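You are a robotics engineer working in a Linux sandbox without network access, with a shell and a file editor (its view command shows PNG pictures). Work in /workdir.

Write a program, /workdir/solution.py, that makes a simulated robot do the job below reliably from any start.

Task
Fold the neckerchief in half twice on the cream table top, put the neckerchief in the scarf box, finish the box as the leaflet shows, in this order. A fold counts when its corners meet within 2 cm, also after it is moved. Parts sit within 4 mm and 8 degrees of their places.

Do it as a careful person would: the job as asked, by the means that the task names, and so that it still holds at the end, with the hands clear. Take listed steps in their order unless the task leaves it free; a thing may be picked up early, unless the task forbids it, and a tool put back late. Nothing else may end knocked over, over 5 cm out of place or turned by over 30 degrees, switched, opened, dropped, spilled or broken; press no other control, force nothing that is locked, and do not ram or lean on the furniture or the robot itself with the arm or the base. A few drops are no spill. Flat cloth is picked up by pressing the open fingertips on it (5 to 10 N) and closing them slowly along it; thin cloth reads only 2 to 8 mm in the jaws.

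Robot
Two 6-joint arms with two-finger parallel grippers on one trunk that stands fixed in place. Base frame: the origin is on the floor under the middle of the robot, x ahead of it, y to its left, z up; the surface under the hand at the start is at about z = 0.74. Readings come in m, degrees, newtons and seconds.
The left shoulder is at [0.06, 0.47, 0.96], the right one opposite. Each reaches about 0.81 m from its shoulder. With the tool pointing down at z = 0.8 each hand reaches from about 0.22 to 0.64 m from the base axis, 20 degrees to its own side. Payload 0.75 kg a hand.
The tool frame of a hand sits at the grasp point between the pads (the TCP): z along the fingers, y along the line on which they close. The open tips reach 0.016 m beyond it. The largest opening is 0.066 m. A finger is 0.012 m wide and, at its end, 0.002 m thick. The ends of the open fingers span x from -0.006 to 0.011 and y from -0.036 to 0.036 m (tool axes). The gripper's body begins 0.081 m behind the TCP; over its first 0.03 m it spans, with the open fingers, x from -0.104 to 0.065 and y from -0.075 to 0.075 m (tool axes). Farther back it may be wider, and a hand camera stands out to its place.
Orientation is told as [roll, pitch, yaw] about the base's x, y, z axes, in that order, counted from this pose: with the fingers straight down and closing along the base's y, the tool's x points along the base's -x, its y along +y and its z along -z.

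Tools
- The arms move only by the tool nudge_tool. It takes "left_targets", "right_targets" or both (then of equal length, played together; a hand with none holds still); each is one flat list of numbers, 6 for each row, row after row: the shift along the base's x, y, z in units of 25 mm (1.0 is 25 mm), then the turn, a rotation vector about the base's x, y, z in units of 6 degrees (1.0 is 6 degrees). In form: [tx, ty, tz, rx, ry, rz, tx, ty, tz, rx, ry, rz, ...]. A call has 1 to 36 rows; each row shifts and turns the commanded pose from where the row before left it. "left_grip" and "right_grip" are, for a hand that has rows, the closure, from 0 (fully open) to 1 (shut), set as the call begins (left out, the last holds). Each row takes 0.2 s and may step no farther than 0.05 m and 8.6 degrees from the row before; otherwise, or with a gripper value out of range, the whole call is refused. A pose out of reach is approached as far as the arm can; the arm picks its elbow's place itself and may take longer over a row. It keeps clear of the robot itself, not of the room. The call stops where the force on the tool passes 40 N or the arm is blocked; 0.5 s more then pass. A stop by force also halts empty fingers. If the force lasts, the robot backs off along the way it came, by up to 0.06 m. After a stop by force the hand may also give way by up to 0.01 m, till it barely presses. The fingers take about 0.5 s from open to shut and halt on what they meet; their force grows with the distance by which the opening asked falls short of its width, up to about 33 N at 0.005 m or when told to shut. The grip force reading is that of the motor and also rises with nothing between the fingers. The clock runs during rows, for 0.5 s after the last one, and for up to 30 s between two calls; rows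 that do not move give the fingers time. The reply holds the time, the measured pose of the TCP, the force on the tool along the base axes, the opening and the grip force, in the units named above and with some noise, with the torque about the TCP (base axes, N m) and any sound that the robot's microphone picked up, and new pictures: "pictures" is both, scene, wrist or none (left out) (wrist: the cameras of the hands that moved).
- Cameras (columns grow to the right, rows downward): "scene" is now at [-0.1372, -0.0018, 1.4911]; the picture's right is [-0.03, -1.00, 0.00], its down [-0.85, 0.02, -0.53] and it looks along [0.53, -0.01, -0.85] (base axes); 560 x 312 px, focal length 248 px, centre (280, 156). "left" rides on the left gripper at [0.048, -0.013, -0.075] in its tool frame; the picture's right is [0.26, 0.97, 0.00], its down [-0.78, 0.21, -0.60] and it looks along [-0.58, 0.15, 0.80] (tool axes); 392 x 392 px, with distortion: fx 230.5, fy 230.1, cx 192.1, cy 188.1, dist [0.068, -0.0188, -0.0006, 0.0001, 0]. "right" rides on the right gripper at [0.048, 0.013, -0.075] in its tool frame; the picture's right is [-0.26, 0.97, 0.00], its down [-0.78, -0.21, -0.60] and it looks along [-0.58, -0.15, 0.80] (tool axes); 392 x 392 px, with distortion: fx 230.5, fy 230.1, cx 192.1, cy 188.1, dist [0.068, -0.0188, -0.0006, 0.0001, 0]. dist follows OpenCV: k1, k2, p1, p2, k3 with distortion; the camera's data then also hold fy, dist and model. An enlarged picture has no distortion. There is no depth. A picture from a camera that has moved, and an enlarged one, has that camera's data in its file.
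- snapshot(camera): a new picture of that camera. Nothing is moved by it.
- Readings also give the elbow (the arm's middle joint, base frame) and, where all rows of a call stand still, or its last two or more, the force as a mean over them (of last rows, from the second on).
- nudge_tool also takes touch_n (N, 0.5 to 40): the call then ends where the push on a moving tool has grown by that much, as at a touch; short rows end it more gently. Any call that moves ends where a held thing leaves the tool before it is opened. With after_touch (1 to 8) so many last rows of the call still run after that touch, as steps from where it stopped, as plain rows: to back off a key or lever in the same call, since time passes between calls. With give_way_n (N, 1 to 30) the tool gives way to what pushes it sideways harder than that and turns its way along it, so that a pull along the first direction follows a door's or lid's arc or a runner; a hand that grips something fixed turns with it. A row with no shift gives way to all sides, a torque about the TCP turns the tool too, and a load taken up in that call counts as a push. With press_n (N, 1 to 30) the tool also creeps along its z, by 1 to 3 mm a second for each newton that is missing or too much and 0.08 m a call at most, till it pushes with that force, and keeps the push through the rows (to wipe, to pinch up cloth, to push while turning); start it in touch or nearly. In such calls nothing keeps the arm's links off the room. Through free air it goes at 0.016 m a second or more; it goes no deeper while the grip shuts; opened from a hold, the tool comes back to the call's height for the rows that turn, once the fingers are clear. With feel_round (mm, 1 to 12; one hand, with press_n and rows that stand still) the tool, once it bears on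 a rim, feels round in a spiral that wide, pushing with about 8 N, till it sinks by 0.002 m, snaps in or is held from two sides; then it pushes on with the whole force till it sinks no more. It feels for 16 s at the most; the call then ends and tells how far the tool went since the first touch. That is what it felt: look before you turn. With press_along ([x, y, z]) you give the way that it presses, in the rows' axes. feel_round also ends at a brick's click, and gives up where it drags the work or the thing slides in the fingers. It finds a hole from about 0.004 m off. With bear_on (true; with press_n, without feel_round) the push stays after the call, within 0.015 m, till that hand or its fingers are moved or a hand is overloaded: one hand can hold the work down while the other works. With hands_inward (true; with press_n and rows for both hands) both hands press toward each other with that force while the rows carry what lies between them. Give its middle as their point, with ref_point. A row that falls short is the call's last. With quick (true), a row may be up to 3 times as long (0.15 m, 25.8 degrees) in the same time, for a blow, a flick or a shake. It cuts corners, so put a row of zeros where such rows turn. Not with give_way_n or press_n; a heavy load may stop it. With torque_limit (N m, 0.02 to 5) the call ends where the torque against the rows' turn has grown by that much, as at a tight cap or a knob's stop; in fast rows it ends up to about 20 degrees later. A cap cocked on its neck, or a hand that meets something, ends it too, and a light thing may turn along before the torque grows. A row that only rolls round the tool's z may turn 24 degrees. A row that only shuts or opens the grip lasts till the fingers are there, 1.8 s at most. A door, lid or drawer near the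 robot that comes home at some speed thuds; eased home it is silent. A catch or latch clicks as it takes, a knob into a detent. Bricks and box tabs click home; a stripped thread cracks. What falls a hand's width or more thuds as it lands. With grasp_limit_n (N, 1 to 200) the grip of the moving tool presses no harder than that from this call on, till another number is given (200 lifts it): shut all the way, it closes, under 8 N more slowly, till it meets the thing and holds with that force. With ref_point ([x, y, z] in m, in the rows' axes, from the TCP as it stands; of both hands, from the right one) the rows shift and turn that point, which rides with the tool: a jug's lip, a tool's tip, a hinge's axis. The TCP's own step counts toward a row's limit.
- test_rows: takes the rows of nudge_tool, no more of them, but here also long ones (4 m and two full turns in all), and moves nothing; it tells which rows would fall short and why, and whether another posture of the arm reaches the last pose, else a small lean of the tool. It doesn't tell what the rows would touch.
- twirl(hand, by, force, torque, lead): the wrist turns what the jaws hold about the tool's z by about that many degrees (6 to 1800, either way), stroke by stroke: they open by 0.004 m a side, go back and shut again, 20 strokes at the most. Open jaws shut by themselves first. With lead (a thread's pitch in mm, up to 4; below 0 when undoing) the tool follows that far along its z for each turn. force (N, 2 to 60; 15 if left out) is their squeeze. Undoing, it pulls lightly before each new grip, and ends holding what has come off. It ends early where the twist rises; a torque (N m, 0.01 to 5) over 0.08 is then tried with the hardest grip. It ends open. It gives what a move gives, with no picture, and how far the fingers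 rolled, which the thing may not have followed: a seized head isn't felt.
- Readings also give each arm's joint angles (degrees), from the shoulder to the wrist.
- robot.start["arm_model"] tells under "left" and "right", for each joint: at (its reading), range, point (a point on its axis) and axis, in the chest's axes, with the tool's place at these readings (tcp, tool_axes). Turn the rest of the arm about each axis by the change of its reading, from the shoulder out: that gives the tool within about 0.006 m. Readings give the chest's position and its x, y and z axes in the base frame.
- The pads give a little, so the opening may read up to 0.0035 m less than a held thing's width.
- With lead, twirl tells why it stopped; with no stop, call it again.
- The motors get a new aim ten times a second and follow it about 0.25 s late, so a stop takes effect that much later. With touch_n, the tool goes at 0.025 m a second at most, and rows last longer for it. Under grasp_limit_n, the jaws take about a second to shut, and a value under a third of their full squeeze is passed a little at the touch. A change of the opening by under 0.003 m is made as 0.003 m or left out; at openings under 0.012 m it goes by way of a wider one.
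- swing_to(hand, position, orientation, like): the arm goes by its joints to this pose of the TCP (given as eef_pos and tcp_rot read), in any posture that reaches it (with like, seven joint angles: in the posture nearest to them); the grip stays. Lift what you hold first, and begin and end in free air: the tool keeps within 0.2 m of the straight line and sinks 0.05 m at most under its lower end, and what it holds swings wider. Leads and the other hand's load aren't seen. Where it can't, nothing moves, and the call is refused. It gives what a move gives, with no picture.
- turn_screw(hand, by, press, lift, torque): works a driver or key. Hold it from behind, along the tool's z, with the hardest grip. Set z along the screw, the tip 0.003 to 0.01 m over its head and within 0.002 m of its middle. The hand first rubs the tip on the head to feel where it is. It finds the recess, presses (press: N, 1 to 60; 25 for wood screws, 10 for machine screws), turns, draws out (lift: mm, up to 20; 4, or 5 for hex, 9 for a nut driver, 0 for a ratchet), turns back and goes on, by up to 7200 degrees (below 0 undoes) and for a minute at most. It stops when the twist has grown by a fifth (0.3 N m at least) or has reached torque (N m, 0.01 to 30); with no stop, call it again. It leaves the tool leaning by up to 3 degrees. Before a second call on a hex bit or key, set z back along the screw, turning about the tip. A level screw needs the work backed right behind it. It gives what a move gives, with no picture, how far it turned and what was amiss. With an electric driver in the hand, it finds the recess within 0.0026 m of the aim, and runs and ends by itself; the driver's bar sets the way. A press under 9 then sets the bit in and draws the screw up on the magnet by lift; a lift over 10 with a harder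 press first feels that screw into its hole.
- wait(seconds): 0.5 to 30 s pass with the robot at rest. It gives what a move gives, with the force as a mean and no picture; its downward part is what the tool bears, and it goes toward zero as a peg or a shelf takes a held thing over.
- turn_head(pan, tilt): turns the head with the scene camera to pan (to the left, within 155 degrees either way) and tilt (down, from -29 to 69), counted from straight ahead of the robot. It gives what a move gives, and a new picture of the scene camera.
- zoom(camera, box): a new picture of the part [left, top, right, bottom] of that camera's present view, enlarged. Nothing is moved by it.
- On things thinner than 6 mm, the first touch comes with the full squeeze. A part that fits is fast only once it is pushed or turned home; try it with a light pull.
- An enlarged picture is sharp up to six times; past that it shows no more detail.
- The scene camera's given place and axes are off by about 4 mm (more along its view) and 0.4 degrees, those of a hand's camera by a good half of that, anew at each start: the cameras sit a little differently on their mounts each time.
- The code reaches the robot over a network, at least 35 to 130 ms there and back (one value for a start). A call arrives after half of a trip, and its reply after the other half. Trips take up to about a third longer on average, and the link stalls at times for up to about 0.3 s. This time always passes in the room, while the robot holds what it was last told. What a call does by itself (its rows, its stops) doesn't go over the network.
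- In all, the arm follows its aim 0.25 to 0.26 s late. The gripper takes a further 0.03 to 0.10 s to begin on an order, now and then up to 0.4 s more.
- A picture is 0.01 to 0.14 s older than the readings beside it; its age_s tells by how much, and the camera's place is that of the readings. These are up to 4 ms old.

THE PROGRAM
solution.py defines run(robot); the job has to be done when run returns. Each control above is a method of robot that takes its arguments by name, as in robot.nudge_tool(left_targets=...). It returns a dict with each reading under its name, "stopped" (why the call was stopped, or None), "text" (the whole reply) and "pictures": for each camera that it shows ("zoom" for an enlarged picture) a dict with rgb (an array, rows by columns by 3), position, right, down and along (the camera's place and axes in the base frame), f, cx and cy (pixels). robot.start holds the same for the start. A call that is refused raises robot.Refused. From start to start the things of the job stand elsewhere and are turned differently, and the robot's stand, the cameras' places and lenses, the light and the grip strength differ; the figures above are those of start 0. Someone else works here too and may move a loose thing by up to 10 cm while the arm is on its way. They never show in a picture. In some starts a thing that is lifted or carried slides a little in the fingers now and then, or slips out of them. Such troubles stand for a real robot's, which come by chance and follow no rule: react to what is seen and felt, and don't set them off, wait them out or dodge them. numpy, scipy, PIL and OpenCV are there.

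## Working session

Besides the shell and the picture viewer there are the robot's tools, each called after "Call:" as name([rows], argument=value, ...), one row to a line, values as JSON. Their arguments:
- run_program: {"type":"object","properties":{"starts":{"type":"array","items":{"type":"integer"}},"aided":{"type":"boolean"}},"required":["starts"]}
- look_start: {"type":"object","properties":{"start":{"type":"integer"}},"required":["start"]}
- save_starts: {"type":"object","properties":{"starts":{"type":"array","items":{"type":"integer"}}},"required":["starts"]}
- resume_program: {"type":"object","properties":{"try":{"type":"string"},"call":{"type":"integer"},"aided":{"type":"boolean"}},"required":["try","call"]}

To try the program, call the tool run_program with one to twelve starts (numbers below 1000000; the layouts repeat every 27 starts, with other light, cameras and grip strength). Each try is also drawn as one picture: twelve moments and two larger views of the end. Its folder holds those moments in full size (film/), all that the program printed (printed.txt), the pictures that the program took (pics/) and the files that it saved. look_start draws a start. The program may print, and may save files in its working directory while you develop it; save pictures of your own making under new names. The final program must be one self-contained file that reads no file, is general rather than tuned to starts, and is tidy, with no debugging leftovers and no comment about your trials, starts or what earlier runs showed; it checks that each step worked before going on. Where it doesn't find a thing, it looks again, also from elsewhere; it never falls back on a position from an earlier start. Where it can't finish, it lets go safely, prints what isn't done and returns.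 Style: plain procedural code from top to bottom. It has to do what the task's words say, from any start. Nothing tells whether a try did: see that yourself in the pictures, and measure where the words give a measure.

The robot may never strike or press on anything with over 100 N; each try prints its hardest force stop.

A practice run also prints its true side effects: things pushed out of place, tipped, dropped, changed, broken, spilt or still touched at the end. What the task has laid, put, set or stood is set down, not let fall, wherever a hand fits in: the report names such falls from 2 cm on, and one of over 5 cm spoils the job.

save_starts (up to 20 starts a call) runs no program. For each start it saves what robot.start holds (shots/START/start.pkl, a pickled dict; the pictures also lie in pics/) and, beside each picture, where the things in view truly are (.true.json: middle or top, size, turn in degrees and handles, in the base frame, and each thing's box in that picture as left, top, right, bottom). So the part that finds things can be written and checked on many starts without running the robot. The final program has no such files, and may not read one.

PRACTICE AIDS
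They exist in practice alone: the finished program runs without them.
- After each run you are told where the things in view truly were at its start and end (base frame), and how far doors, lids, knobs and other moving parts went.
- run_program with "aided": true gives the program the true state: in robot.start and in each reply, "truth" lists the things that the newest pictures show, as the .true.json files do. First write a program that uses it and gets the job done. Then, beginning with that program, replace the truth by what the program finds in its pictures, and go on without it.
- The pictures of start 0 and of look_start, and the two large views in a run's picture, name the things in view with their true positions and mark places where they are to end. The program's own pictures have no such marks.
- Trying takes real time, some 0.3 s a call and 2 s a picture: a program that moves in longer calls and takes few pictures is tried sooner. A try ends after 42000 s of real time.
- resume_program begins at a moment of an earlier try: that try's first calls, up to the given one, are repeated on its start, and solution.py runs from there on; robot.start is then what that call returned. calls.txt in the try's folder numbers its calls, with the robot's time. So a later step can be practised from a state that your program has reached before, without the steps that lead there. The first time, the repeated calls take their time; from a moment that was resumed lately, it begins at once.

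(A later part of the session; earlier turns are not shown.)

View /workdir/tmp/a.png

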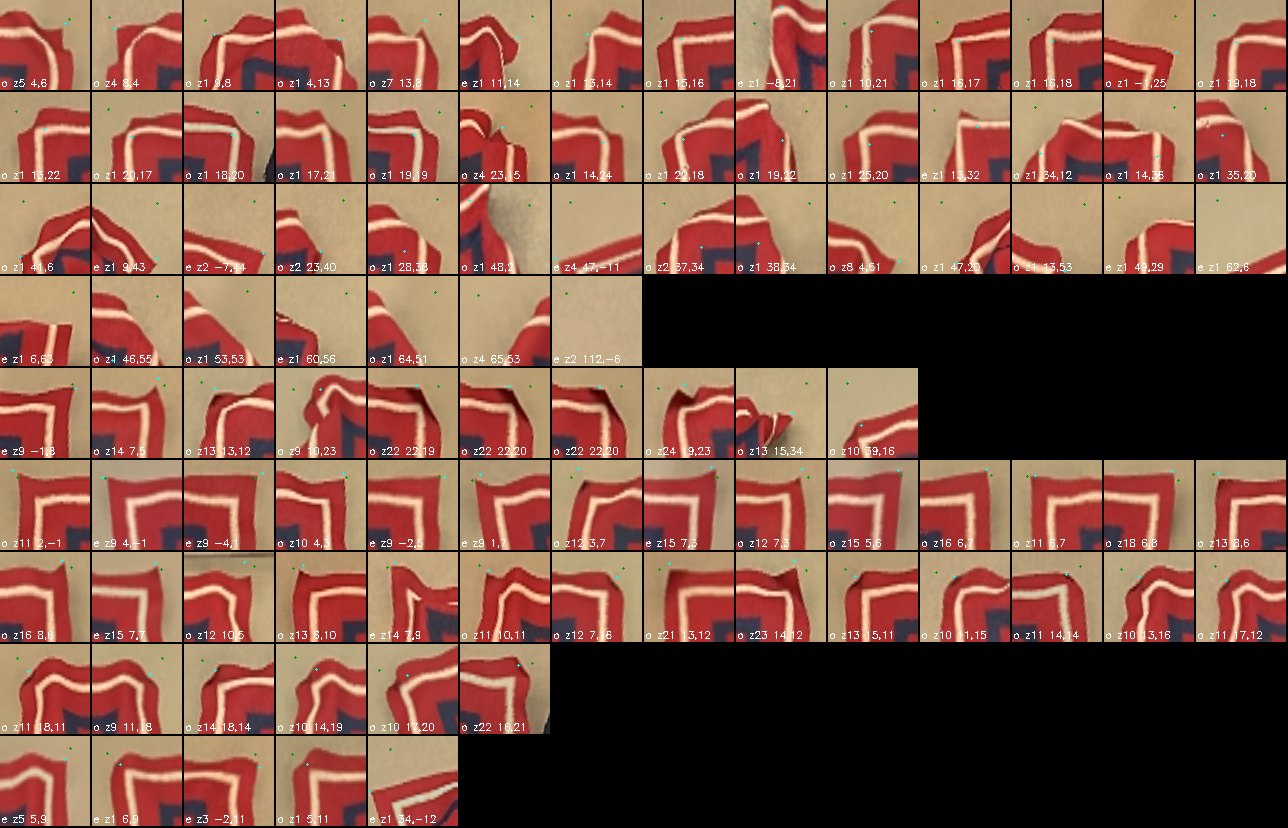

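```bash
cd /workdir && ls dev && wc dev/p*.py && cat dev/p1_core.py
```

```text
arm.py
base0.py
build.py
ed.py
m_all.py
m_cal.py
m_g.py
m_look.py
m_t.py
m_u.py
m_x.py
m_y.py
mock.py
off.py
p1_core.py
p2_calib.py
p3_see.py
p4_gifts.py
p5_lid.py
p6_print.py
p7_cloth.py
p7b_fold.py
p7c_job.py
p8_dev.py
vis.py
x_util.py
   468   2318  18313 dev/p1_core.py
   219   1403  11015 dev/p2_calib.py
   175   1274   9539 dev/p3_see.py
   487   3012  23115 dev/p4_gifts.py
   171   1110   8463 dev/p5_lid.py
   202   1374  10112 dev/p6_print.py
   347   2494  18884 dev/p7_cloth.py
   368   2496  19013 dev/p7b_fold.py
   205   1483  10913 dev/p7c_job.py
    83    406   3864 dev/p8_dev.py
  2725  17370 133231 total
"""Folds the neckerchief twice, packs it and five small gifts into the scarf box, and puts the lid on.

All lengths are in metres in the base frame and all angles in degrees, joint angles (radians) apart.
"""
import cv2
import numpy as np
from scipy.ndimage import map_coordinates
from scipy.optimize import least_squares
from scipy.spatial import ConvexHull
from scipy.spatial.transform import Rotation

HANDS = ("left", "right")
SIDE = {"left": 1, "right": -1}
OTHER = {"left": "right", "right": "left"}
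JOINTS = [0, 1, 3, 4, 5, 6]                 # the third of the seven readings is no joint
UP = np.array([0.0, 0.0, 1.0])
FINGERS_DOWN = np.diag([-1.0, 1.0, -1.0])
TIP = 0.016                                 # fingertips beyond the TCP
JAWS = 0.066                                # widest opening

W = {}                                      # the robot, its last reply and all that has been measured


class Trouble(Exception):
    """A step that cannot be finished."""


# ---------------------------------------------------------------- geometry

def unit(v):
    v = np.asarray(v, float)
    return v / max(np.linalg.norm(v), 1e-12)


def dist(a, b):
    return float(np.linalg.norm(np.asarray(a, float) - np.asarray(b, float)))


def wrap(angle, period=360.0):
    return (angle + period / 2) % period - period / 2


def heading(angle):
    return np.array([np.cos(np.radians(angle)), np.sin(np.radians(angle))])


def bearing(v):
    return float(np.degrees(np.arctan2(v[1], v[0])))


def turn(rotvec):
    return cv2.Rodrigues(np.asarray(rotvec, float))[0]


def turn_of(matrix):
    return Rotation.from_matrix(matrix).as_rotvec()


def frame(position, rotation=None):
    T = np.eye(4)
    T[:3, 3] = position
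    if rotation is not None:
        T[:3, :3] = rotation
    return T


def apply(T, points):
    return np.asarray(points, float) @ T[:3, :3].T + T[:3, 3]


def shifted(T, by):
    return frame(T[:3, 3] + by, T[:3, :3])


def above(xy, height):
    """The point that lies `height` over the table at xy."""
    return np.array([xy[0], xy[1], W["table"] + height])


def flat_frame(place, height=0.0):
    """The frame of a thing that lies level at place = (x, y, yaw)."""
    return frame(above(place, height), turn(UP * np.radians(place[2])))


def tool_pose(point, yaw, lean=0.0, toward=None, depth=TIP):
    """The TCP pose that has the point `depth` along the fingers at `point`.

    The jaws close across the direction `yaw`; the fingers lean by `lean` toward the direction `toward`.
    """
    axis = np.append(heading((yaw if toward is None else toward) - 90), 0)
    R = turn(axis * np.radians(lean)) @ turn(UP * np.radians(yaw)) @ FINGERS_DOWN
    return frame(np.asarray(point, float) - depth * R[:, 2], R)


def between(A, B, t):
    R = turn(t * turn_of(B[:3, :3] @ A[:3, :3].T)) @ A[:3, :3]
    return frame(A[:3, 3] * (1 - t) + B[:3, 3] * t, R)


def gap(A, B):
    """The distance and the angle between two poses."""
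    return dist(A[:3, 3], B[:3, 3]), float(np.degrees(np.linalg.norm(turn_of(B[:3, :3] @ A[:3, :3].T))))


# ---------------------------------------------------------------- the arms

def load_arms(start):
    chest = np.array(start["chest position"])
    for hand in HANDS:
        model = start["arm_model"][hand]
        W[hand] = {
            "at": np.radians(model["at"])[JOINTS],
            "range": np.radians(model["range"])[JOINTS],
            "axes": np.array([unit(model["axis"][j]) for j in JOINTS]),
            "points": np.array(model["point"])[JOINTS] + chest,
            "tool": frame(model["tcp"] + chest, Rotation.from_matrix(np.array(model["tool_axes"]).T).as_matrix()),
            "offsets": np.zeros(6),         # true joint angles minus their readings
            "base": np.eye(4),              # true place of the whole arm, from its given one
            "mount": np.eye(4),             # true place of the hand's camera, from its given one
        }


def chain(hand, q):
    """The tool pose at the joint angles q, with each joint's axis and a point on it."""
    arm, T, axes, points = W[hand], np.eye(4), [], []
    for axis, point, angle in zip(arm["axes"], arm["points"], q - arm["at"]):
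        axes.append(T[:3, :3] @ axis)
        points.append(apply(T, point))
        R = turn(axis * angle)
        T = T @ frame(point - R @ point, R)
    return T @ arm["tool"], np.array(axes), np.array(points)


def shoulder(hand):
    return W[hand]["points"][1]


def outward(hand, point):
    """The direction from the hand's shoulder to a point."""
    return bearing(np.asarray(point)[:2] - shoulder(hand)[:2])


def solve_arm(hand, goal, seed=None, margin=3.0):
    """True joint angles, elbow up, that give the pose; None if the arm cannot take it."""
    goal = np.linalg.inv(W[hand]["base"]) @ goal
    if seed is None:
        waist = np.radians(outward(hand, goal[:3, 3] - 0.2 * goal[:3, 2])) * W[hand]["axes"][0][2]
        q = np.array([waist, 0.3, 1.4, 0.0, 1.2, 0.0])
        T, axes, _ = chain(hand, q)
        x = turn(np.cross(goal[:3, 2], T[:3, 2])) @ goal[:3, 0]
        q[5] = np.arctan2(np.cross(T[:3, 0], x) @ axes[5], T[:3, 0] @ x)
    else:
        q = np.array(seed)
    for _ in range(40):
        T, axes, points = chain(hand, q)
        error = np.r_[goal[:3, 3] - T[:3, 3], 0.2 * turn_of(goal[:3, :3] @ T[:3, :3].T)]
        if np.linalg.norm(error) < 2e-5:
            break
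        J = np.vstack([np.cross(axes, T[:3, 3] - points).T, 0.2 * axes.T])
        step = np.linalg.solve(J.T @ J + 1e-5 * np.eye(6), J.T @ error)
        q += step * min(1.0, 0.3 / np.abs(step).max())
    else:
        return None
    if seed is None:
        q[5] = wrap(q[5], 2 * np.pi)
    low, high = W[hand]["range"].T
    room = np.radians(margin)
    if (q < low + room).any() or (q > high - room).any():
        return None
    if q[2] < np.radians(20) + room or q[2] > np.radians(155):
        return None                         # stretched or folded up
    if margin >= 0 and (q[4] < np.radians(12) or abs(q[3]) > np.radians(100)):
        return None                         # close to a wrist flip
    return q


def reaches(hand, *poses, margin=3.0):
    """Whether the arm can pass through these poses, one after the other."""
    q = None
    for T in poses:
        q = solve_arm(hand, T, q, margin)
        if q is None:
            return False
    return True


def read_joints(hand, reply=None):
    return np.radians((reply or W["reply"])[hand + "_joint angles"])[JOINTS]


def read_pose(hand, reply=None):
    reply = reply or W["reply"]
    R = Rotation.from_euler("xyz", reply[hand + "_tcp_rot"], degrees=True).as_matrix()
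    return frame(reply[hand + "_eef_pos"], R @ FINGERS_DOWN)


def correction(hand, q, errors):
    """What takes a pose as read at the joint readings q to the true one."""
    return errors["base"] @ chain(hand, q + errors["offsets"])[0] @ np.linalg.inv(chain(hand, q)[0])


def pose(hand):
    """The true pose of the TCP."""
    return correction(hand, read_joints(hand), W[hand]) @ read_pose(hand)


def tips(hand):
    return apply(pose(hand), [0, 0, TIP])


def yaw_of(hand):
    """The yaw that the hand has once its lean is taken out, within half a turn of the way from its shoulder."""
    R = pose(hand)[:3, :3]
    R = turn(unit(np.cross(R[:, 2], -UP)) * np.arccos(np.clip(-R[2, 2], -1, 1))) @ R
    out = outward(hand, tips(hand))
    return out + wrap(bearing(-R[:, 0]) - out)


def opening(hand):
    return W["reply"][hand + "_grip_width"]


# ---------------------------------------------------------------- moving

def nudge(rows, grips=None, **options):
    """One call of nudge_tool. rows: for each hand (n, 6) steps in metres and radians; grips: openings."""
    scale = np.array([1 / 0.025] * 3 + [np.degrees(1) / 6] * 3)
    for hand, steps in rows.items():
        options[hand + "_targets"] = (np.asarray(steps, float) * scale).ravel().tolist()
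    for hand, width in (grips or {}).items():
        options[hand + "_grip"] = float(np.clip(1 - width / JAWS, 0, 1))
    W["reply"] = W["robot"].nudge_tool(**options)
    return W["reply"]


def still(hands, count=1, grips=None, **options):
    return nudge({hand: np.zeros((count, 6)) for hand in hands}, grips, **options)


def play(postures, rest=0, grips=None, **options):
    """Takes the arms through true joint angles, one set a row, and then rests for some rows."""
    rows = {}
    for hand, path in postures.items():
        poses = [chain(hand, q - W[hand]["offsets"])[0] for q in path]
        poses.insert(0, chain(hand, read_joints(hand))[0])
        poses[0][:3, 3] = read_pose(hand)[:3, 3]
        rows[hand] = [np.r_[B[:3, 3] - A[:3, 3], turn_of(B[:3, :3] @ A[:3, :3].T)] for A, B in zip(poses, poses[1:])]
        rows[hand] += [np.zeros(6)] * rest
    count = len(next(iter(rows.values())))
    calls = -(-count // 36)
    for k, part in enumerate(np.array_split(np.arange(count), calls)):
        chosen = {key: value for key, value in options.items() if key != "pictures" or k == calls - 1}
        reply = nudge({hand: [steps[i] for i in part] for hand, steps in rows.items()}, grips, **chosen)
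        if reply["stopped"]:
            break
    return reply


def posture(hand):
    return read_joints(hand) + W[hand]["offsets"]


def glide(paths, step=0.03, swivel=7.0, **options):
    """Moves each hand along straight lines through its list of poses; the hands keep time."""
    now = {hand: pose(hand) for hand in paths}
    postures = {hand: [posture(hand)] for hand in paths}
    for goals in zip(*paths.values()):
        gaps = [gap(now[hand], goal) for hand, goal in zip(paths, goals)]
        count = int(np.ceil(max(max(d / step, a / swivel, 0.01) for d, a in gaps)))
        for hand, goal in zip(paths, goals):
            for i in range(1, count + 1):
                q = solve_arm(hand, between(now[hand], goal, i / count), postures[hand][-1], margin=-3.0)
                if q is None:
                    raise Trouble(f"the {hand} arm cannot follow its path")
                postures[hand].append(q)
            now[hand] = goal
    return play({hand: path[1:] for hand, path in postures.items()}, **options)


def swing(goals, step=0.04, **options):
    """Moves the hands by their joints to these poses, never lower on the way than at the lower end."""
    ends = {}
    for hand, goal in goals.items():
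        ends[hand] = solve_arm(hand, goal, margin=0.0)
        if ends[hand] is None:
            raise Trouble(f"the {hand} arm cannot reach {np.round(goal[:3, 3], 2)}")
    t = np.linspace(0, 1, 25)[:, None]
    count = 1
    for hand, end in ends.items():
        poses = [chain(hand, q)[0] for q in posture(hand) * (1 - t) + end * t]
        pace = max(max(d / step, a / 7.5) for d, a in map(gap, poses, poses[1:]))
        count = max(count, int(np.ceil(pace * (12 if options.get("quick") else 24))))
    postures = {}
    for hand, end in ends.items():
        t = np.linspace(0, 1, count + 1)[1:, None]
        floor = min(pose(hand)[2, 3], goals[hand][2, 3])
        postures[hand] = []
        for q in posture(hand) * (1 - t) + end * t:
            T = W[hand]["base"] @ chain(hand, q)[0]
            raised = solve_arm(hand, shifted(T, UP * (floor - T[2, 3])), q, -3.0) if T[2, 3] < floor else None
            postures[hand].append(q if raised is None else raised)
    return play(postures, **options)


def cross_wrist(hand, pitch):
    """Bends the wrist through its straight position to this angle, while the fingertips keep their place."""
    q = posture(hand)
    place = apply(chain(hand, q)[0], [0, 0, TIP]) + 0.01 * UP
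    q[4] = np.radians(pitch)
    for _ in range(10):
        T, axes, points = chain(hand, q)
        tip = apply(T, [0, 0, TIP])
        q[:3] += np.linalg.solve(np.cross(axes[:3], tip - points[:3]).T, place - tip)
    q -= W[hand]["offsets"]
    T = chain(hand, q)[0]
    angles = Rotation.from_matrix(T[:3, :3] @ FINGERS_DOWN).as_euler("xyz", degrees=True)
    W["reply"] = W["robot"].swing_to(hand=hand, position=T[:3, 3].tolist(), orientation=angles.tolist(),
                                     like=np.insert(np.degrees(q), 2, 0).tolist())


def uncross_wrists(hands):
    for hand in hands:
        if posture(hand)[4] < 0:
            cross_wrist(hand, 25)


def settle(goals, within=0.002, tries=3, **options):
    """Corrects what sag and friction have left between the hands and their goals."""
    for _ in range(tries):
        off = [hand for hand in goals if gap(pose(hand), goals[hand])[0] > within]
        if not off:
            break
        glide({hand: [goals[hand]] for hand in off}, step=0.01, rest=1, **options)


def rest_pose(hand):
    return tool_pose(shoulder(hand) + [0.24, 0.2 * SIDE[hand], 0.06], 0)


def park(*hands, **options):
    """Takes the hands up and out to the sides, where they hide nothing from the head camera."""
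    hands = [hand for hand in hands if gap(pose(hand), rest_pose(hand))[0] > 0.03]
    low = {hand: [shifted(pose(hand), UP * (W["table"] + 0.13 - tips(hand)[2]))]
           for hand in hands if tips(hand)[2] < W["table"] + 0.11}
    low = {hand: path for hand, path in low.items() if reaches(hand, pose(hand), *path, margin=-3.0)}
    if low:
        glide(low)
    uncross_wrists(hands)
    if hands:
        swing({hand: rest_pose(hand) for hand in hands}, quick=True, **options)


# ---------------------------------------------------------------- the cameras

def given_frame(picture):
    axes = np.stack([picture["right"], picture["down"], picture["along"]], 1)
    return frame(picture["position"], Rotation.from_matrix(axes).as_matrix())


def view_of(picture, camera):
    """A picture together with the true place of its camera."""
    view = {"rgb": picture["rgb"], "camera": camera, "given": given_frame(picture), "dist": picture.get("dist"),
            "f": np.array([picture["f"], picture.get("fy", picture["f"])]),
            "centre": np.array([picture["cx"], picture["cy"]])}
    if camera != "scene":
        view["q"] = read_joints(camera)
        view["tool"] = pose(camera)
        view["opening"] = opening(camera)
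    view["T"] = camera_frame(view, W[camera])
    return view


def camera_frame(view, errors):
    T = view["given"] @ errors["mount"]
    return T if view["camera"] == "scene" else correction(view["camera"], view["q"], errors) @ T


def distort(view, xy):
    if view["dist"] is None:
        return xy
    k1, k2, p1, p2, k3 = view["dist"]
    x, y = xy[..., 0], xy[..., 1]
    r = np.minimum(x * x + y * y, 2.5)
    gain = 1 + k1 * r + k2 * r ** 2 + k3 * r ** 3
    return np.stack([x * gain + 2 * p1 * x * y + p2 * (r + 2 * x * x),
                     y * gain + p1 * (r + 2 * y * y) + 2 * p2 * x * y], -1)


def project(view, points, T=None):
    """Pixel coordinates of points; the middle of the first pixel is (0.5, 0.5)."""
    T = view["T"] if T is None else T
    local = (np.asarray(points, float) - T[:3, 3]) @ T[:3, :3]
    return distort(view, local[..., :2] / np.maximum(local[..., 2:], 1e-3)) * view["f"] + view["centre"]


def rays(view, pixels):
    seen = (np.asarray(pixels, float) - view["centre"]) / view["f"]
    xy = seen.copy()
    for _ in range(6):
        xy += seen - distort(view, xy)
    return np.concatenate([xy, np.ones_like(xy[..., :1])], -1) @ view["T"][:3, :3].T


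def on_level(view, pixels, height):
    """Where the rays through these pixels pass at `height` over the table."""
    way, eye = rays(view, pixels), view["T"][:3, 3]
    return eye + way * ((W["table"] + height - eye[2]) / np.minimum(way[..., 2:], -1e-3))


def sample(image, pixels):
    return map_coordinates(image, [pixels[..., 1] - 0.5, pixels[..., 0] - 0.5], order=1, mode="nearest")


def in_picture(view, pixels, border=1):
    rows, columns = view["rgb"].shape[:2]
    return ((pixels > border) & (pixels < np.array([columns, rows]) - border)).all(-1)


def look():
    W["overview"] = view_of(W["robot"].snapshot(camera="scene")["pictures"]["scene"], "scene")
    return W["overview"]


def look_at(points, border=0.02):
    """An enlarged picture from the head camera that shows these points and a border round them."""
    wide = W["overview"]
    points = np.atleast_2d(points)
    pixels = project(wide, np.vstack([points + d for d in np.vstack([np.eye(3), -np.eye(3)]) * border]))
    size = np.array(wide["rgb"].shape[1::-1])
    half = size / 2 * np.clip((np.ptp(pixels, axis=0) / size).max(), 1 / 6, 0.9)
    middle = np.clip((pixels.min(0) + pixels.max(0)) / 2, half, size - half)
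    box = np.round(np.r_[middle - half, middle + half]).astype(int).tolist()
    return view_of(W["robot"].zoom(camera="scene", box=box)["pictures"]["zoom"], "scene")


def hand_view(hand):
    """The picture that came with the last reply, or a new one."""
    pictures = W["reply"]["pictures"]
    return view_of((pictures if hand in pictures else W["robot"].snapshot(camera=hand)["pictures"])[hand], hand)


def plan_of(view, low, high, height, cell):
    """The picture redrawn from above at `height` over the table: rows go with x, columns with y."""
    x, y = np.meshgrid(np.arange(low[0], high[0], cell), np.arange(low[1], high[1], cell), indexing="ij")
    pixels = project(view, np.stack([x, y, np.full_like(x, W["table"] + height)], -1))
    where = (pixels - 0.5).astype(np.float32)
    return cv2.remap(view["rgb"], where[..., 0], where[..., 1], cv2.INTER_LINEAR), in_picture(view, pixels)


def learn_tint(view):
    """Notes the colour of the cream table top in this camera: colours are told relative to it."""
    rgb, seen = plan_of(view, (0.25, -0.6), (0.7, 0.6), 0.0, 0.005)
    colours = rgb[seen].astype(float)
    light = colours[:, 1] > 0.7 * np.percentile(colours[:, 1], 90)
    W[view["camera"]]["tint"] = np.median(colours[light], 0)


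def colour(view, rgb=None, blur=0.8):
    """Redness, blueness and lightness (logarithms; the table top has zero of each)."""
    rgb = cv2.GaussianBlur((view["rgb"] if rgb is None else rgb).astype(np.float32), (0, 0), blur)
    tint = W[view["camera"]]["tint"]
    r, g, b = np.moveaxis(np.log(rgb / tint + 0.04), -1, 0) - np.log(1.04)
    return r - g, b - g, np.maximum(np.maximum(r, g), b)


def navy(view, rgb=None):
    red, blue, light = colour(view, rgb)
    return (blue - red > 0.4) & (red < 0.05) & (blue > 0.25) & (light < -0.1)
```

```bash
cd /workdir && cat dev/p7_cloth.py
```

```text
# ---------------------------------------------------------------- holding the cloth

CLOTH_SQUEEZE = 7
PINCH_SPAN = 0.045
PRESS = {"press_n": 7, "press_along": [0, 0, -1]}
ONE_LAYER = 0.00245                         # a pinched single layer reads less than this
JAMMED = 0.007                              # and cloth that is wedged crosswise in the jaws more than this
CORNER_HOLD = np.array([0.031, 0.015])      # along the edge on which the jaws close, and in from it


def holds_cloth(*hands):
    return all(opening(hand) > 0.0012 for hand in hands)


def pinch_choice(hand, xy, way, wish=None):
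    """(cost, yaw, lean) of the easiest pinch at xy that closes along `way`; the cost is infinite if there is none."""
    best = (np.inf, 0.0, 0.0)
    out, blocks = outward(hand, xy), np.vstack([[PLATE], carton_blocks("box"), carton_blocks("lid")])
    for yaw in (out + wrap(bearing(way) + side - out) for side in (90, -90)):
        ahead = 1 if abs(yaw - out) < 90 else -1
        for lean in np.array([0, 6, 12, -8, 18, 24, -16, 30, 36]) * ahead:
            T = tool_pose(above(xy, 0.0), yaw, lean)
            if clearance(gripper_points(T, PINCH_SPAN), blocks) > 0.008 and reaches(hand, T, shifted(T, UP * 0.08)):
                best = min(best, (abs(lean) / 15 + abs(yaw - (out if wish is None else wish)) / 90, yaw, lean))
                break
    return best


def hover(spots, aside=0.0):
    """Brings the open hands over their spots (xy, yaw, lean), each from its own side, and has their cameras look."""
    goals = {hand: tool_pose(above(xy, 0.075), yaw, lean) for hand, (xy, yaw, lean) in spots.items()}
    if aside:
        swing({hand: shifted(T, [0, aside * SIDE[hand], 0.03]) for hand, T in goals.items()}, quick=True)
    swing(goals, grips={hand: JAWS for hand in spots}, quick=not aside, rest=2, pictures="wrist")


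def close_look(hand, plan, xy, radius=0.09, within=0.017):
    """Where the hand's picture shows the bit of cloth that the plan has at xy; None if it is no longer there."""
    view = hand_view(hand)
    close = cloth_plan(view, xy - 0.12, xy + 0.12)
    points = xy + patch((-radius, radius), (-radius, radius))
    near_cloth = cv2.dilate(plan["red"].astype(np.float32), np.ones((9, 9))) * cv2.erode(plan["seen"].astype(np.float32), np.ones((7, 7)), borderValue=0)
    points = points[(np.linalg.norm(points - xy, axis=1) < radius) & (plan_sample(plan, near_cloth, points) > 0.5)]
    shift = np.zeros(2)
    for blur in (0.005, 0.002):
        due = plan_at(plan, points, blur)[0]

        def misses(shift):
            ink, seen = plan_at(close, points + shift, blur)
            return (ink - seen * due) / max(np.linalg.norm(seen * due), 1e-3)
        shift = least_squares(lambda shift: np.r_[misses(shift), 10 * shift], shift, x_scale=1e-3, max_nfev=12).x
    note("close look", hand, shift * 1000, "%.2f" % (misses(shift) ** 2).sum())
    dump("close_" + hand, (view, plan["view"], xy))
    return xy + shift if (misses(shift) ** 2).sum() < 0.85 and np.linalg.norm(shift) < within else None


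def come_down(goals, span, exact=True):
    """Lowers the hands to their goals in steps that never go back up, so that the joints' friction keeps its way."""
    for _ in range(3):
        glide({hand: [shifted(T, UP * 0.04)] for hand, T in goals.items()}, step=0.02, grips=dict.fromkeys(goals, span))
        for room in (0.029, 0.021, 0.015, 0.01, 0.006, 0.003)[::1 if exact else 2]:
            glide({hand: [shifted(T, UP * min(room, pose(hand)[2, 3] - T[2, 3] - 0.0015))] for hand, T in goals.items()}, step=0.015)
        note("down", [(pose(hand) - T)[:3, 3] * 1000 for hand, T in goals.items()])
        if all(abs((pose(hand) - T)[:2, 3] @ T[:2, 1]) < (0.002 if exact else 0.0045) for hand, T in goals.items()):
            break


def press_on(spots, high=0.0, exact=True):
    """Presses the open fingertips evenly on the cloth at each spot (xy, yaw, lean)."""
    come_down({hand: tool_pose(above(xy, 0.002 + high), yaw, lean) for hand, (xy, yaw, lean) in spots.items()}, PINCH_SPAN, exact)
    still(spots, 8, **PRESS)
    level = {hand: np.r_[0, 0, 0, np.cross(UP, pose(hand)[:3, 1]) * pose(hand)[2, 1]] for hand in spots}
    nudge({hand: [row] + [np.zeros(6)] * 3 for hand, row in level.items()}, **PRESS)
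    note("pressed", [(tips(hand) - above(spots[hand][0], 0)) * 1000 for hand in spots])


def gather(hands):
    """Shuts the pressing fingers slowly."""
    still(hands, 10, dict.fromkeys(hands, 0), grasp_limit_n=CLOTH_SQUEEZE, **PRESS)
    stuck = [hand for hand in hands if opening(hand) > 0.0055]
    if stuck:
        note("stuck", [opening(hand) for hand in hands])
        still(stuck, 5, dict.fromkeys(stuck, 0), grasp_limit_n=CLOTH_SQUEEZE + 2, **PRESS)
    note("pinched", [(hand, opening(hand)) for hand in hands])


def pinch(spots, high=0.0, exact=True):
    """Pinches the cloth at each spot (xy, yaw, lean) and lifts a little; tells whether the hands have it."""
    press_on(spots, high, exact)
    gather(list(spots))
    lift(spots, 0.04)
    note("lifted", [opening(hand) for hand in spots])
    return holds_cloth(*spots) and all(opening(hand) < JAMMED for hand in spots)


def leaning_poses(hand, points, sag=0.025):
    """Tool poses for (x, y, height, yaw) of the fingertips, leaning outward as far as the reach asks for."""
    leans = [0]
    for *xy, height, yaw in points:
        out = outward(hand, xy)             # the motors' aim lies above and beyond the sagging hand
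        poses = ((lean, tool_pose(above(xy, height), yaw, lean, out)) for lean in range(max(leans[-1] - 8, 0), 110, 4))
        leans.append(next((lean for lean, T in poses if reaches(hand, T, shifted(T, sag * np.r_[heading(out) / 2, 1]), margin=5)), None))
        if leans[-1] is None:
            raise Trouble(f"the {hand} arm cannot carry the cloth to {np.round([*xy, height], 2)}")
    leans, steps = np.array(leans[1:]), np.arange(len(points))
    leans = (leans - 6 * abs(steps[:, None] - steps)).max(1)
    leans = np.convolve(np.pad(leans, 1, "edge"), [0.25, 0.5, 0.25], "valid")
    return [tool_pose(above(xy, height), yaw, lean, outward(hand, xy)) for (*xy, height, yaw), lean in zip(points, leans)]


def haul(paths, brisk=False, **options):
    """Takes the fingertips through (x, y, height, yaw), in one quick row each if brisk; tells whether they have got there
    with the cloth."""
    points = {hand: [np.r_[tips(hand) - UP * W["table"], yaw_of(hand)]] for hand in paths}
    for goals in zip(*paths.values()):
        count = 3 if brisk else 1 + int(max(max(dist(points[hand][-1][:3], goal[:3]) / 0.03, abs(points[hand][-1][3] - goal[3]) / 6)
                                            for hand, goal in zip(paths, goals)))
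        for hand, goal in zip(paths, goals):
            points[hand] += list(np.linspace(points[hand][-1], goal, count + 1)[1:])
    for hand, way in points.items():        # the wrist does not roll all the way round
        for point in way[1:]:
            point[3] = np.clip(point[3], outward(hand, point) - 160, outward(hand, point) + 160)
    begun = 1
    for sag in (0.025, 0.055):              # an arm that has fallen short goes on with more lean
        poses = {hand: leaning_poses(hand, way[begun:], sag) for hand, way in points.items()}
        if brisk:
            glide({hand: way[2::3] for hand, way in poses.items()}, 0.148, 24.0, quick=True, **options)
        else:
            glide(poses, 0.046, **options)
        left = sum(np.linalg.norm(np.array(way)[:, :3] + UP * W["table"] - tips(hand), axis=1) for hand, way in points.items())
        note("haul", [((tips(hand) - above(way[-1], way[-1][2])) * 1000).round() for hand, way in points.items()], [opening(hand) for hand in paths])
        if left[-1] < 0.04 * len(paths) or brisk or W["reply"]["stopped"] or not holds_cloth(*paths):
            break
        begun = max(int(left.argmin()), 1)
    return holds_cloth(*paths) and left[-1] < 0.05 * len(paths)


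def haul_both(path, half, yaws, **options):
    """Takes both hands, `half` to either side of the cloth's middle line, through (x, height)."""
    return haul({hand: [(x, cloth_middle() + SIDE[hand] * half, height, yaws[hand]) for x, height in path] for hand in HANDS},
                **options)


def let_go(*hands):
    """Opens the hands and draws them back from the cloth."""
    still(hands, 3, dict.fromkeys(hands, 0.035))
    glide({hand: [shifted(pose(hand), -0.07 * pose(hand)[:3, 2])] for hand in hands}, step=0.015)


def put_down():
    """Lays what the hands still hold of the cloth on the middle of the table, and parks them."""
    holding = [hand for hand in HANDS if holds_cloth(hand) and opening(hand) < 0.015 and tips(hand)[2] > W["table"] + 0.05]
    for hand in HANDS:
        if hand not in holding and tips(hand)[2] < W["table"] + 0.06:
            still([hand], 3, {hand: max(opening(hand), 0.035)})
    park(*(hand for hand in HANDS if hand not in holding))
    if holding:
        half = min(dist(tips("left"), tips("right")) / 2, 0.15) if len(holding) == 2 else 0.05
        try:
            uncross_wrists(holding)
            haul({hand: [(x, cloth_middle() + SIDE[hand] * half, height, np.clip(yaw_of(hand), -135, 135))
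                         for x, height in ((0.36, np.clip(tips(hand)[2] - W["table"], 0.15, 0.3)), (0.46, 0.04))] for hand in holding})
        finally:
            let_go(*holding)
            park(*holding)


# ---------------------------------------------------------------- spreading the cloth

def hold_on(hand, sheet, u, doubt):
    """A hold on the sheet's first edge, at the length u along it."""
    xy, corner = on_sheet(sheet, (u, CORNER_HOLD[1])), bool(u < CLOTH / 2)
    inward = bearing(unit(sheet[2]) + corner * unit(sheet[1]))
    cost, yaw, lean = pinch_choice(hand, xy, sheet[1], inward + SIDE[hand] * 40)
    return {"hand": hand, "spot": (xy, yaw, lean), "corner": corner, "cost": cost + doubt,
            "twist": SIDE[hand] * 40 + wrap(yaw - inward - SIDE[hand] * 40), "sense": np.sign(np.linalg.det(sheet[1:]))}


def corner_holds(hand, plan, sheets):
    """Holds at flat corners, closing along each sheet's first edge."""
    near = patch((0.006, 0.065), (0.006, 0.03))
    return [hold_on(hand, sheet, CORNER_HOLD[0], 4 * (print_misses(plan, sheet, near, 0.002) ** 2).sum()) for sheet in sheets]


def best_holds(hands, plan, worth):
    """Holds at corners, or else on the outline, the best first. worth(xy) tells how well a place suits; below zero it does not."""
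    corners = [way for sheet, _ in find_corners(plan, 0.42) if worth(sheet[0]) > 0 for way in (sheet, flipped(sheet))]
    holds = [hold for hand in hands for hold in corner_holds(hand, plan, corners)]
    if all(hold["cost"] > 4 for hold in holds):
        edges = [(sheet, 3 + 8 * miss - worth(on_sheet(sheet, (CLOTH / 2, 0)))) for sheet, miss in find_borders(plan, worth)]
        holds += [hold_on(hand, sheet, CLOTH / 2, doubt) for hand in hands for sheet, doubt in sorted(edges, key=lambda edge: edge[1])[:8]]
    return sorted((hold for hold in holds if hold["cost"] < np.inf), key=lambda hold: hold["cost"])


def take_hold(plan, hold, clean=False):
    """Pinches the cloth at a hold. A clean one has to be at its very spot and on one layer, or it is let go again."""
    hand, (xy, yaw, lean) = hold["hand"], hold["spot"]
    dump("tip", (plan["view"], [], hold["spot"]))
    note("HOLD", hand, "corner" * hold["corner"], xy, "%.0f %.0f cost %.1f twist %.0f" % (yaw, lean, hold["cost"], hold["twist"]))
    hover({hand: hold["spot"]})
    seen = close_look(hand, plan, xy, 0.04, 0.012)
    hold["corner"] &= seen is not None
    if hold["corner"] or not clean:
        if pinch({hand: (xy if seen is None else seen, yaw, lean)}, 0.0, False) and (on_corner(hold) or not clean):
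            return True
        lift([hand], -0.025)
        let_go(hand)
    park(hand)
    return False


def table_end():
    """An x at which cloth hangs down in front of the table. Drawn up over the edge from there, it cannot tuck under."""
    return 0.175 + ahead()


def trail_tip(hold, turned, lower):
    """Lets the cloth hang from one hold and draws it onto the table, so that its farthest corner trails. Gives the way to that."""
    hand, side = hold["hand"], SIDE[hold["hand"]]
    start, end = np.array([table_end(), -side * 0.07]), np.array([0.59 + ahead(), side * 0.19])
    yaw = hold["twist"] - side * (148 - turned)
    up = [(*tips(hand)[:2], 0.3, yaw_of(hand)), (0.3, -side * 0.02, 0.55, yaw), (*start, 0.55, yaw)]
    over = [(*start, 0.4 - lower, yaw), (*(start + end) / 2, 0.37 - lower, yaw), (*end, 0.27 - lower, yaw)]
    return unit(start - end) if haul({hand: up}, rest=5) and haul({hand: over}, rest=1) else None


def on_corner(hold):
    """Whether a hand has a corner and nothing else."""
    return hold["corner"] and opening(hold["hand"]) < ONE_LAYER


def trail_corner(holds, half):
    """Lets the cloth hang from two holds and draws it onto the table. Gives the plan and the holds on corners that trail
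    there, the best first: those next to a corner that is held."""
    yaws = {hand: hold["twist"] - SIDE[hand] * 90 for hand, hold in holds.items()}
    near = table_end()
    if not haul_both([(0.42, 0.3), (0.3, 0.44), (near, 0.44)], half, yaws, rest=5):
        return None, []
    oc("hang0")
    if not haul_both([(near, 0.22), (near + 0.2, 0.19), (near + 0.42, 0.07)], half, yaws, rest=1):
        return None, []
    plan = see_cloth()
    dump("trail", plan["view"])
    meet("TRAILED")
    sheets, found = [way for sheet, _ in find_corners(plan, 0.42) for way in (sheet, flipped(sheet))], []
    keepers = [hand for hand in holds if on_corner(holds[hand])]
    for rank, keeper in enumerate(keepers or sorted(HANDS, key=opening)):
        for sheet in sheets:
            way = tips(keeper)[:2] - sheet[0]
            if 0.25 < np.linalg.norm(way) < 0.4 and unit(way) @ unit(sheet[1]) > 0.9 or not keepers and way[0] > 0.15:
                along, across = corner_holds(OTHER[keeper], plan, [sheet, flipped(sheet)])
                shared = {"last": bool(keepers), "sense": along["sense"]}
                doubt = 1.5 * (rank + (bool(keepers) and along["sense"] != SIDE[OTHER[keeper]]))
                found += [{**hold, **shared, "across": k, "cost": hold["cost"] + 2 * k + doubt} for k, hold in enumerate((along, across))]
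    return plan, sorted((hold for hold in found if hold["cost"] < np.inf), key=lambda hold: hold["cost"])


def hang_by_two_corners(plan, failures):
    """From any heap: gets a corner into each hand, two that are neighbours. Gives the holds, the older first, or None.

    Hung from a point of its edge, the cloth ends in a corner; hung from that point and that corner, in a neighbour of it.
    A bent corner is taken first, since the held ones end up inside the folds, where they are kept flat.
    """
    middle = np.median(W["cloth"], axis=0)
    choices = sorted(best_holds(HANDS, plan, lambda xy: 10 * dist(xy, middle)),
                     key=lambda hold: hold["cost"] - 4 * any(dist(hold["spot"][0], xy) < 0.06 for xy in plan["bent"]))
    choices = [hold for k, hold in enumerate(choices) if all(dist(hold["spot"][0], other["spot"][0]) > 0.015 for other in choices[:k])]
    if failures % 4 == 3 or not choices:
        fetch_cloth(failures // 2)
        return None
    kept, new, lower = choices[failures % 4 % len(choices)], None, 0.0
    if not take_hold(plan, kept):
        return None
    for turned in (0, 50, -40, 90, 0, 50):
        if new is None:
            way = trail_tip(kept, turned, lower)
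            if way is None:
                return None
            plan = see_cloth()
            dump("trail", plan["view"])
            meet("TRAILED")
            last = ((plan["low"] + cloth_outline(plan)[0] * plan["cell"]) @ way).max()
            if last - tips(kept["hand"])[:2] @ way < 0.2:
                lower = min(lower + 0.1, 0.2)
                continue
            choices = best_holds([OTHER[kept["hand"]]], plan, lambda xy: 20 * (xy @ way - last + 0.1))
            if not choices or not take_hold(plan, choices[0]):
                continue
            new = choices[0]
        mark("PC")
        holds = {hold["hand"]: hold for hold in (kept, new)}
        half = dist(tips("left"), tips("right")) / 2
        plan, choices = trail_corner(holds, half)
        if not choices and holds_cloth(*HANDS):
            plan, choices = trail_corner(holds, half - 0.03)
        if not holds_cloth(*HANDS):
            return None
        free = choices[0]["hand"] if choices else (kept if on_corner(new) else new)["hand"]
        kept, new, lower = holds[OTHER[free]], None, 0.0
        let_go(free)
        if choices and take_hold(plan, choices[0], clean=True):
            new = choices[0]
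            if new["last"]:
                return kept, new
        else:
            park(free)
    return None


def hang_taut(yaws, most):
    """Lifts the cloth by two corners and takes the hands apart till it holds them back, or up to `most`. Gives half their
    distance, or None if the cloth is lost."""
    def apart(step):
        nudge({hand: [[0, SIDE[hand] * step / 2, 0, 0, 0, 0], np.zeros(6)] for hand in HANDS})
        return tips("left")[1] - tips("right")[1]
    x, _, z = (tips("left") + tips("right")) / 2
    if not haul_both([(np.clip(x, 0.36, 0.48), height) for height in (np.clip(z - W["table"], 0.15, 0.39), 0.39)], 0.124, yaws):
        return None
    widths = [apart(0.012)]
    while widths[-1] < most - 0.008 and len(widths) < 16:
        widths.append(apart(0.012))
        if widths[-1] - widths[-2] < 0.006:
            widths.append(apart(-0.026))
            break
    note("taut", np.array(widths) * 1000)
    return widths[-1] / 2 if holds_cloth(*HANDS) else None


# The x and the height of the hands. The first way begins with a level run, so that the hem trails when it lands and does not tuck under.
LAY_TOWARD = [(0.655, 0.412), (0.517, 0.392), (0.455, 0.29), (0.41, 0.155), (0.315, 0.068), (0.262, 0.018)]
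LAY_AWAY = [(0.175, 0.29), (0.3, 0.27), (0.45, 0.2), (0.56, 0.11), (0.617, 0.05), (0.635, 0.028)]


def lay_flat(half, yaws, toward):
    """Lays out the cloth that hangs taut from two corners. It is to trail on the side on which it leaves the fingers."""
    reach = shoulder("left")[0] + np.sqrt(0.7 ** 2 - (shoulder("left")[1] + abs(cloth_middle()) - half) ** 2)
    path = [(min(x + ahead(), reach), height) for x, height in (LAY_TOWARD if toward else LAY_AWAY)]
    if toward:
        laid = haul_both(path[:1], half, yaws, rest=10) and haul_both(path[1:], half, yaws, brisk=True, rest=2)
        dump("laid", see_cloth()["view"]); meet("LAID")  # DEV
    else:
        laid = haul_both([(0.3, 0.47), (table_end(), 0.47)], half, yaws, rest=6) and haul_both(path, half, yaws, rest=2)
    if laid:
        let_go(*HANDS)
    return laid
```

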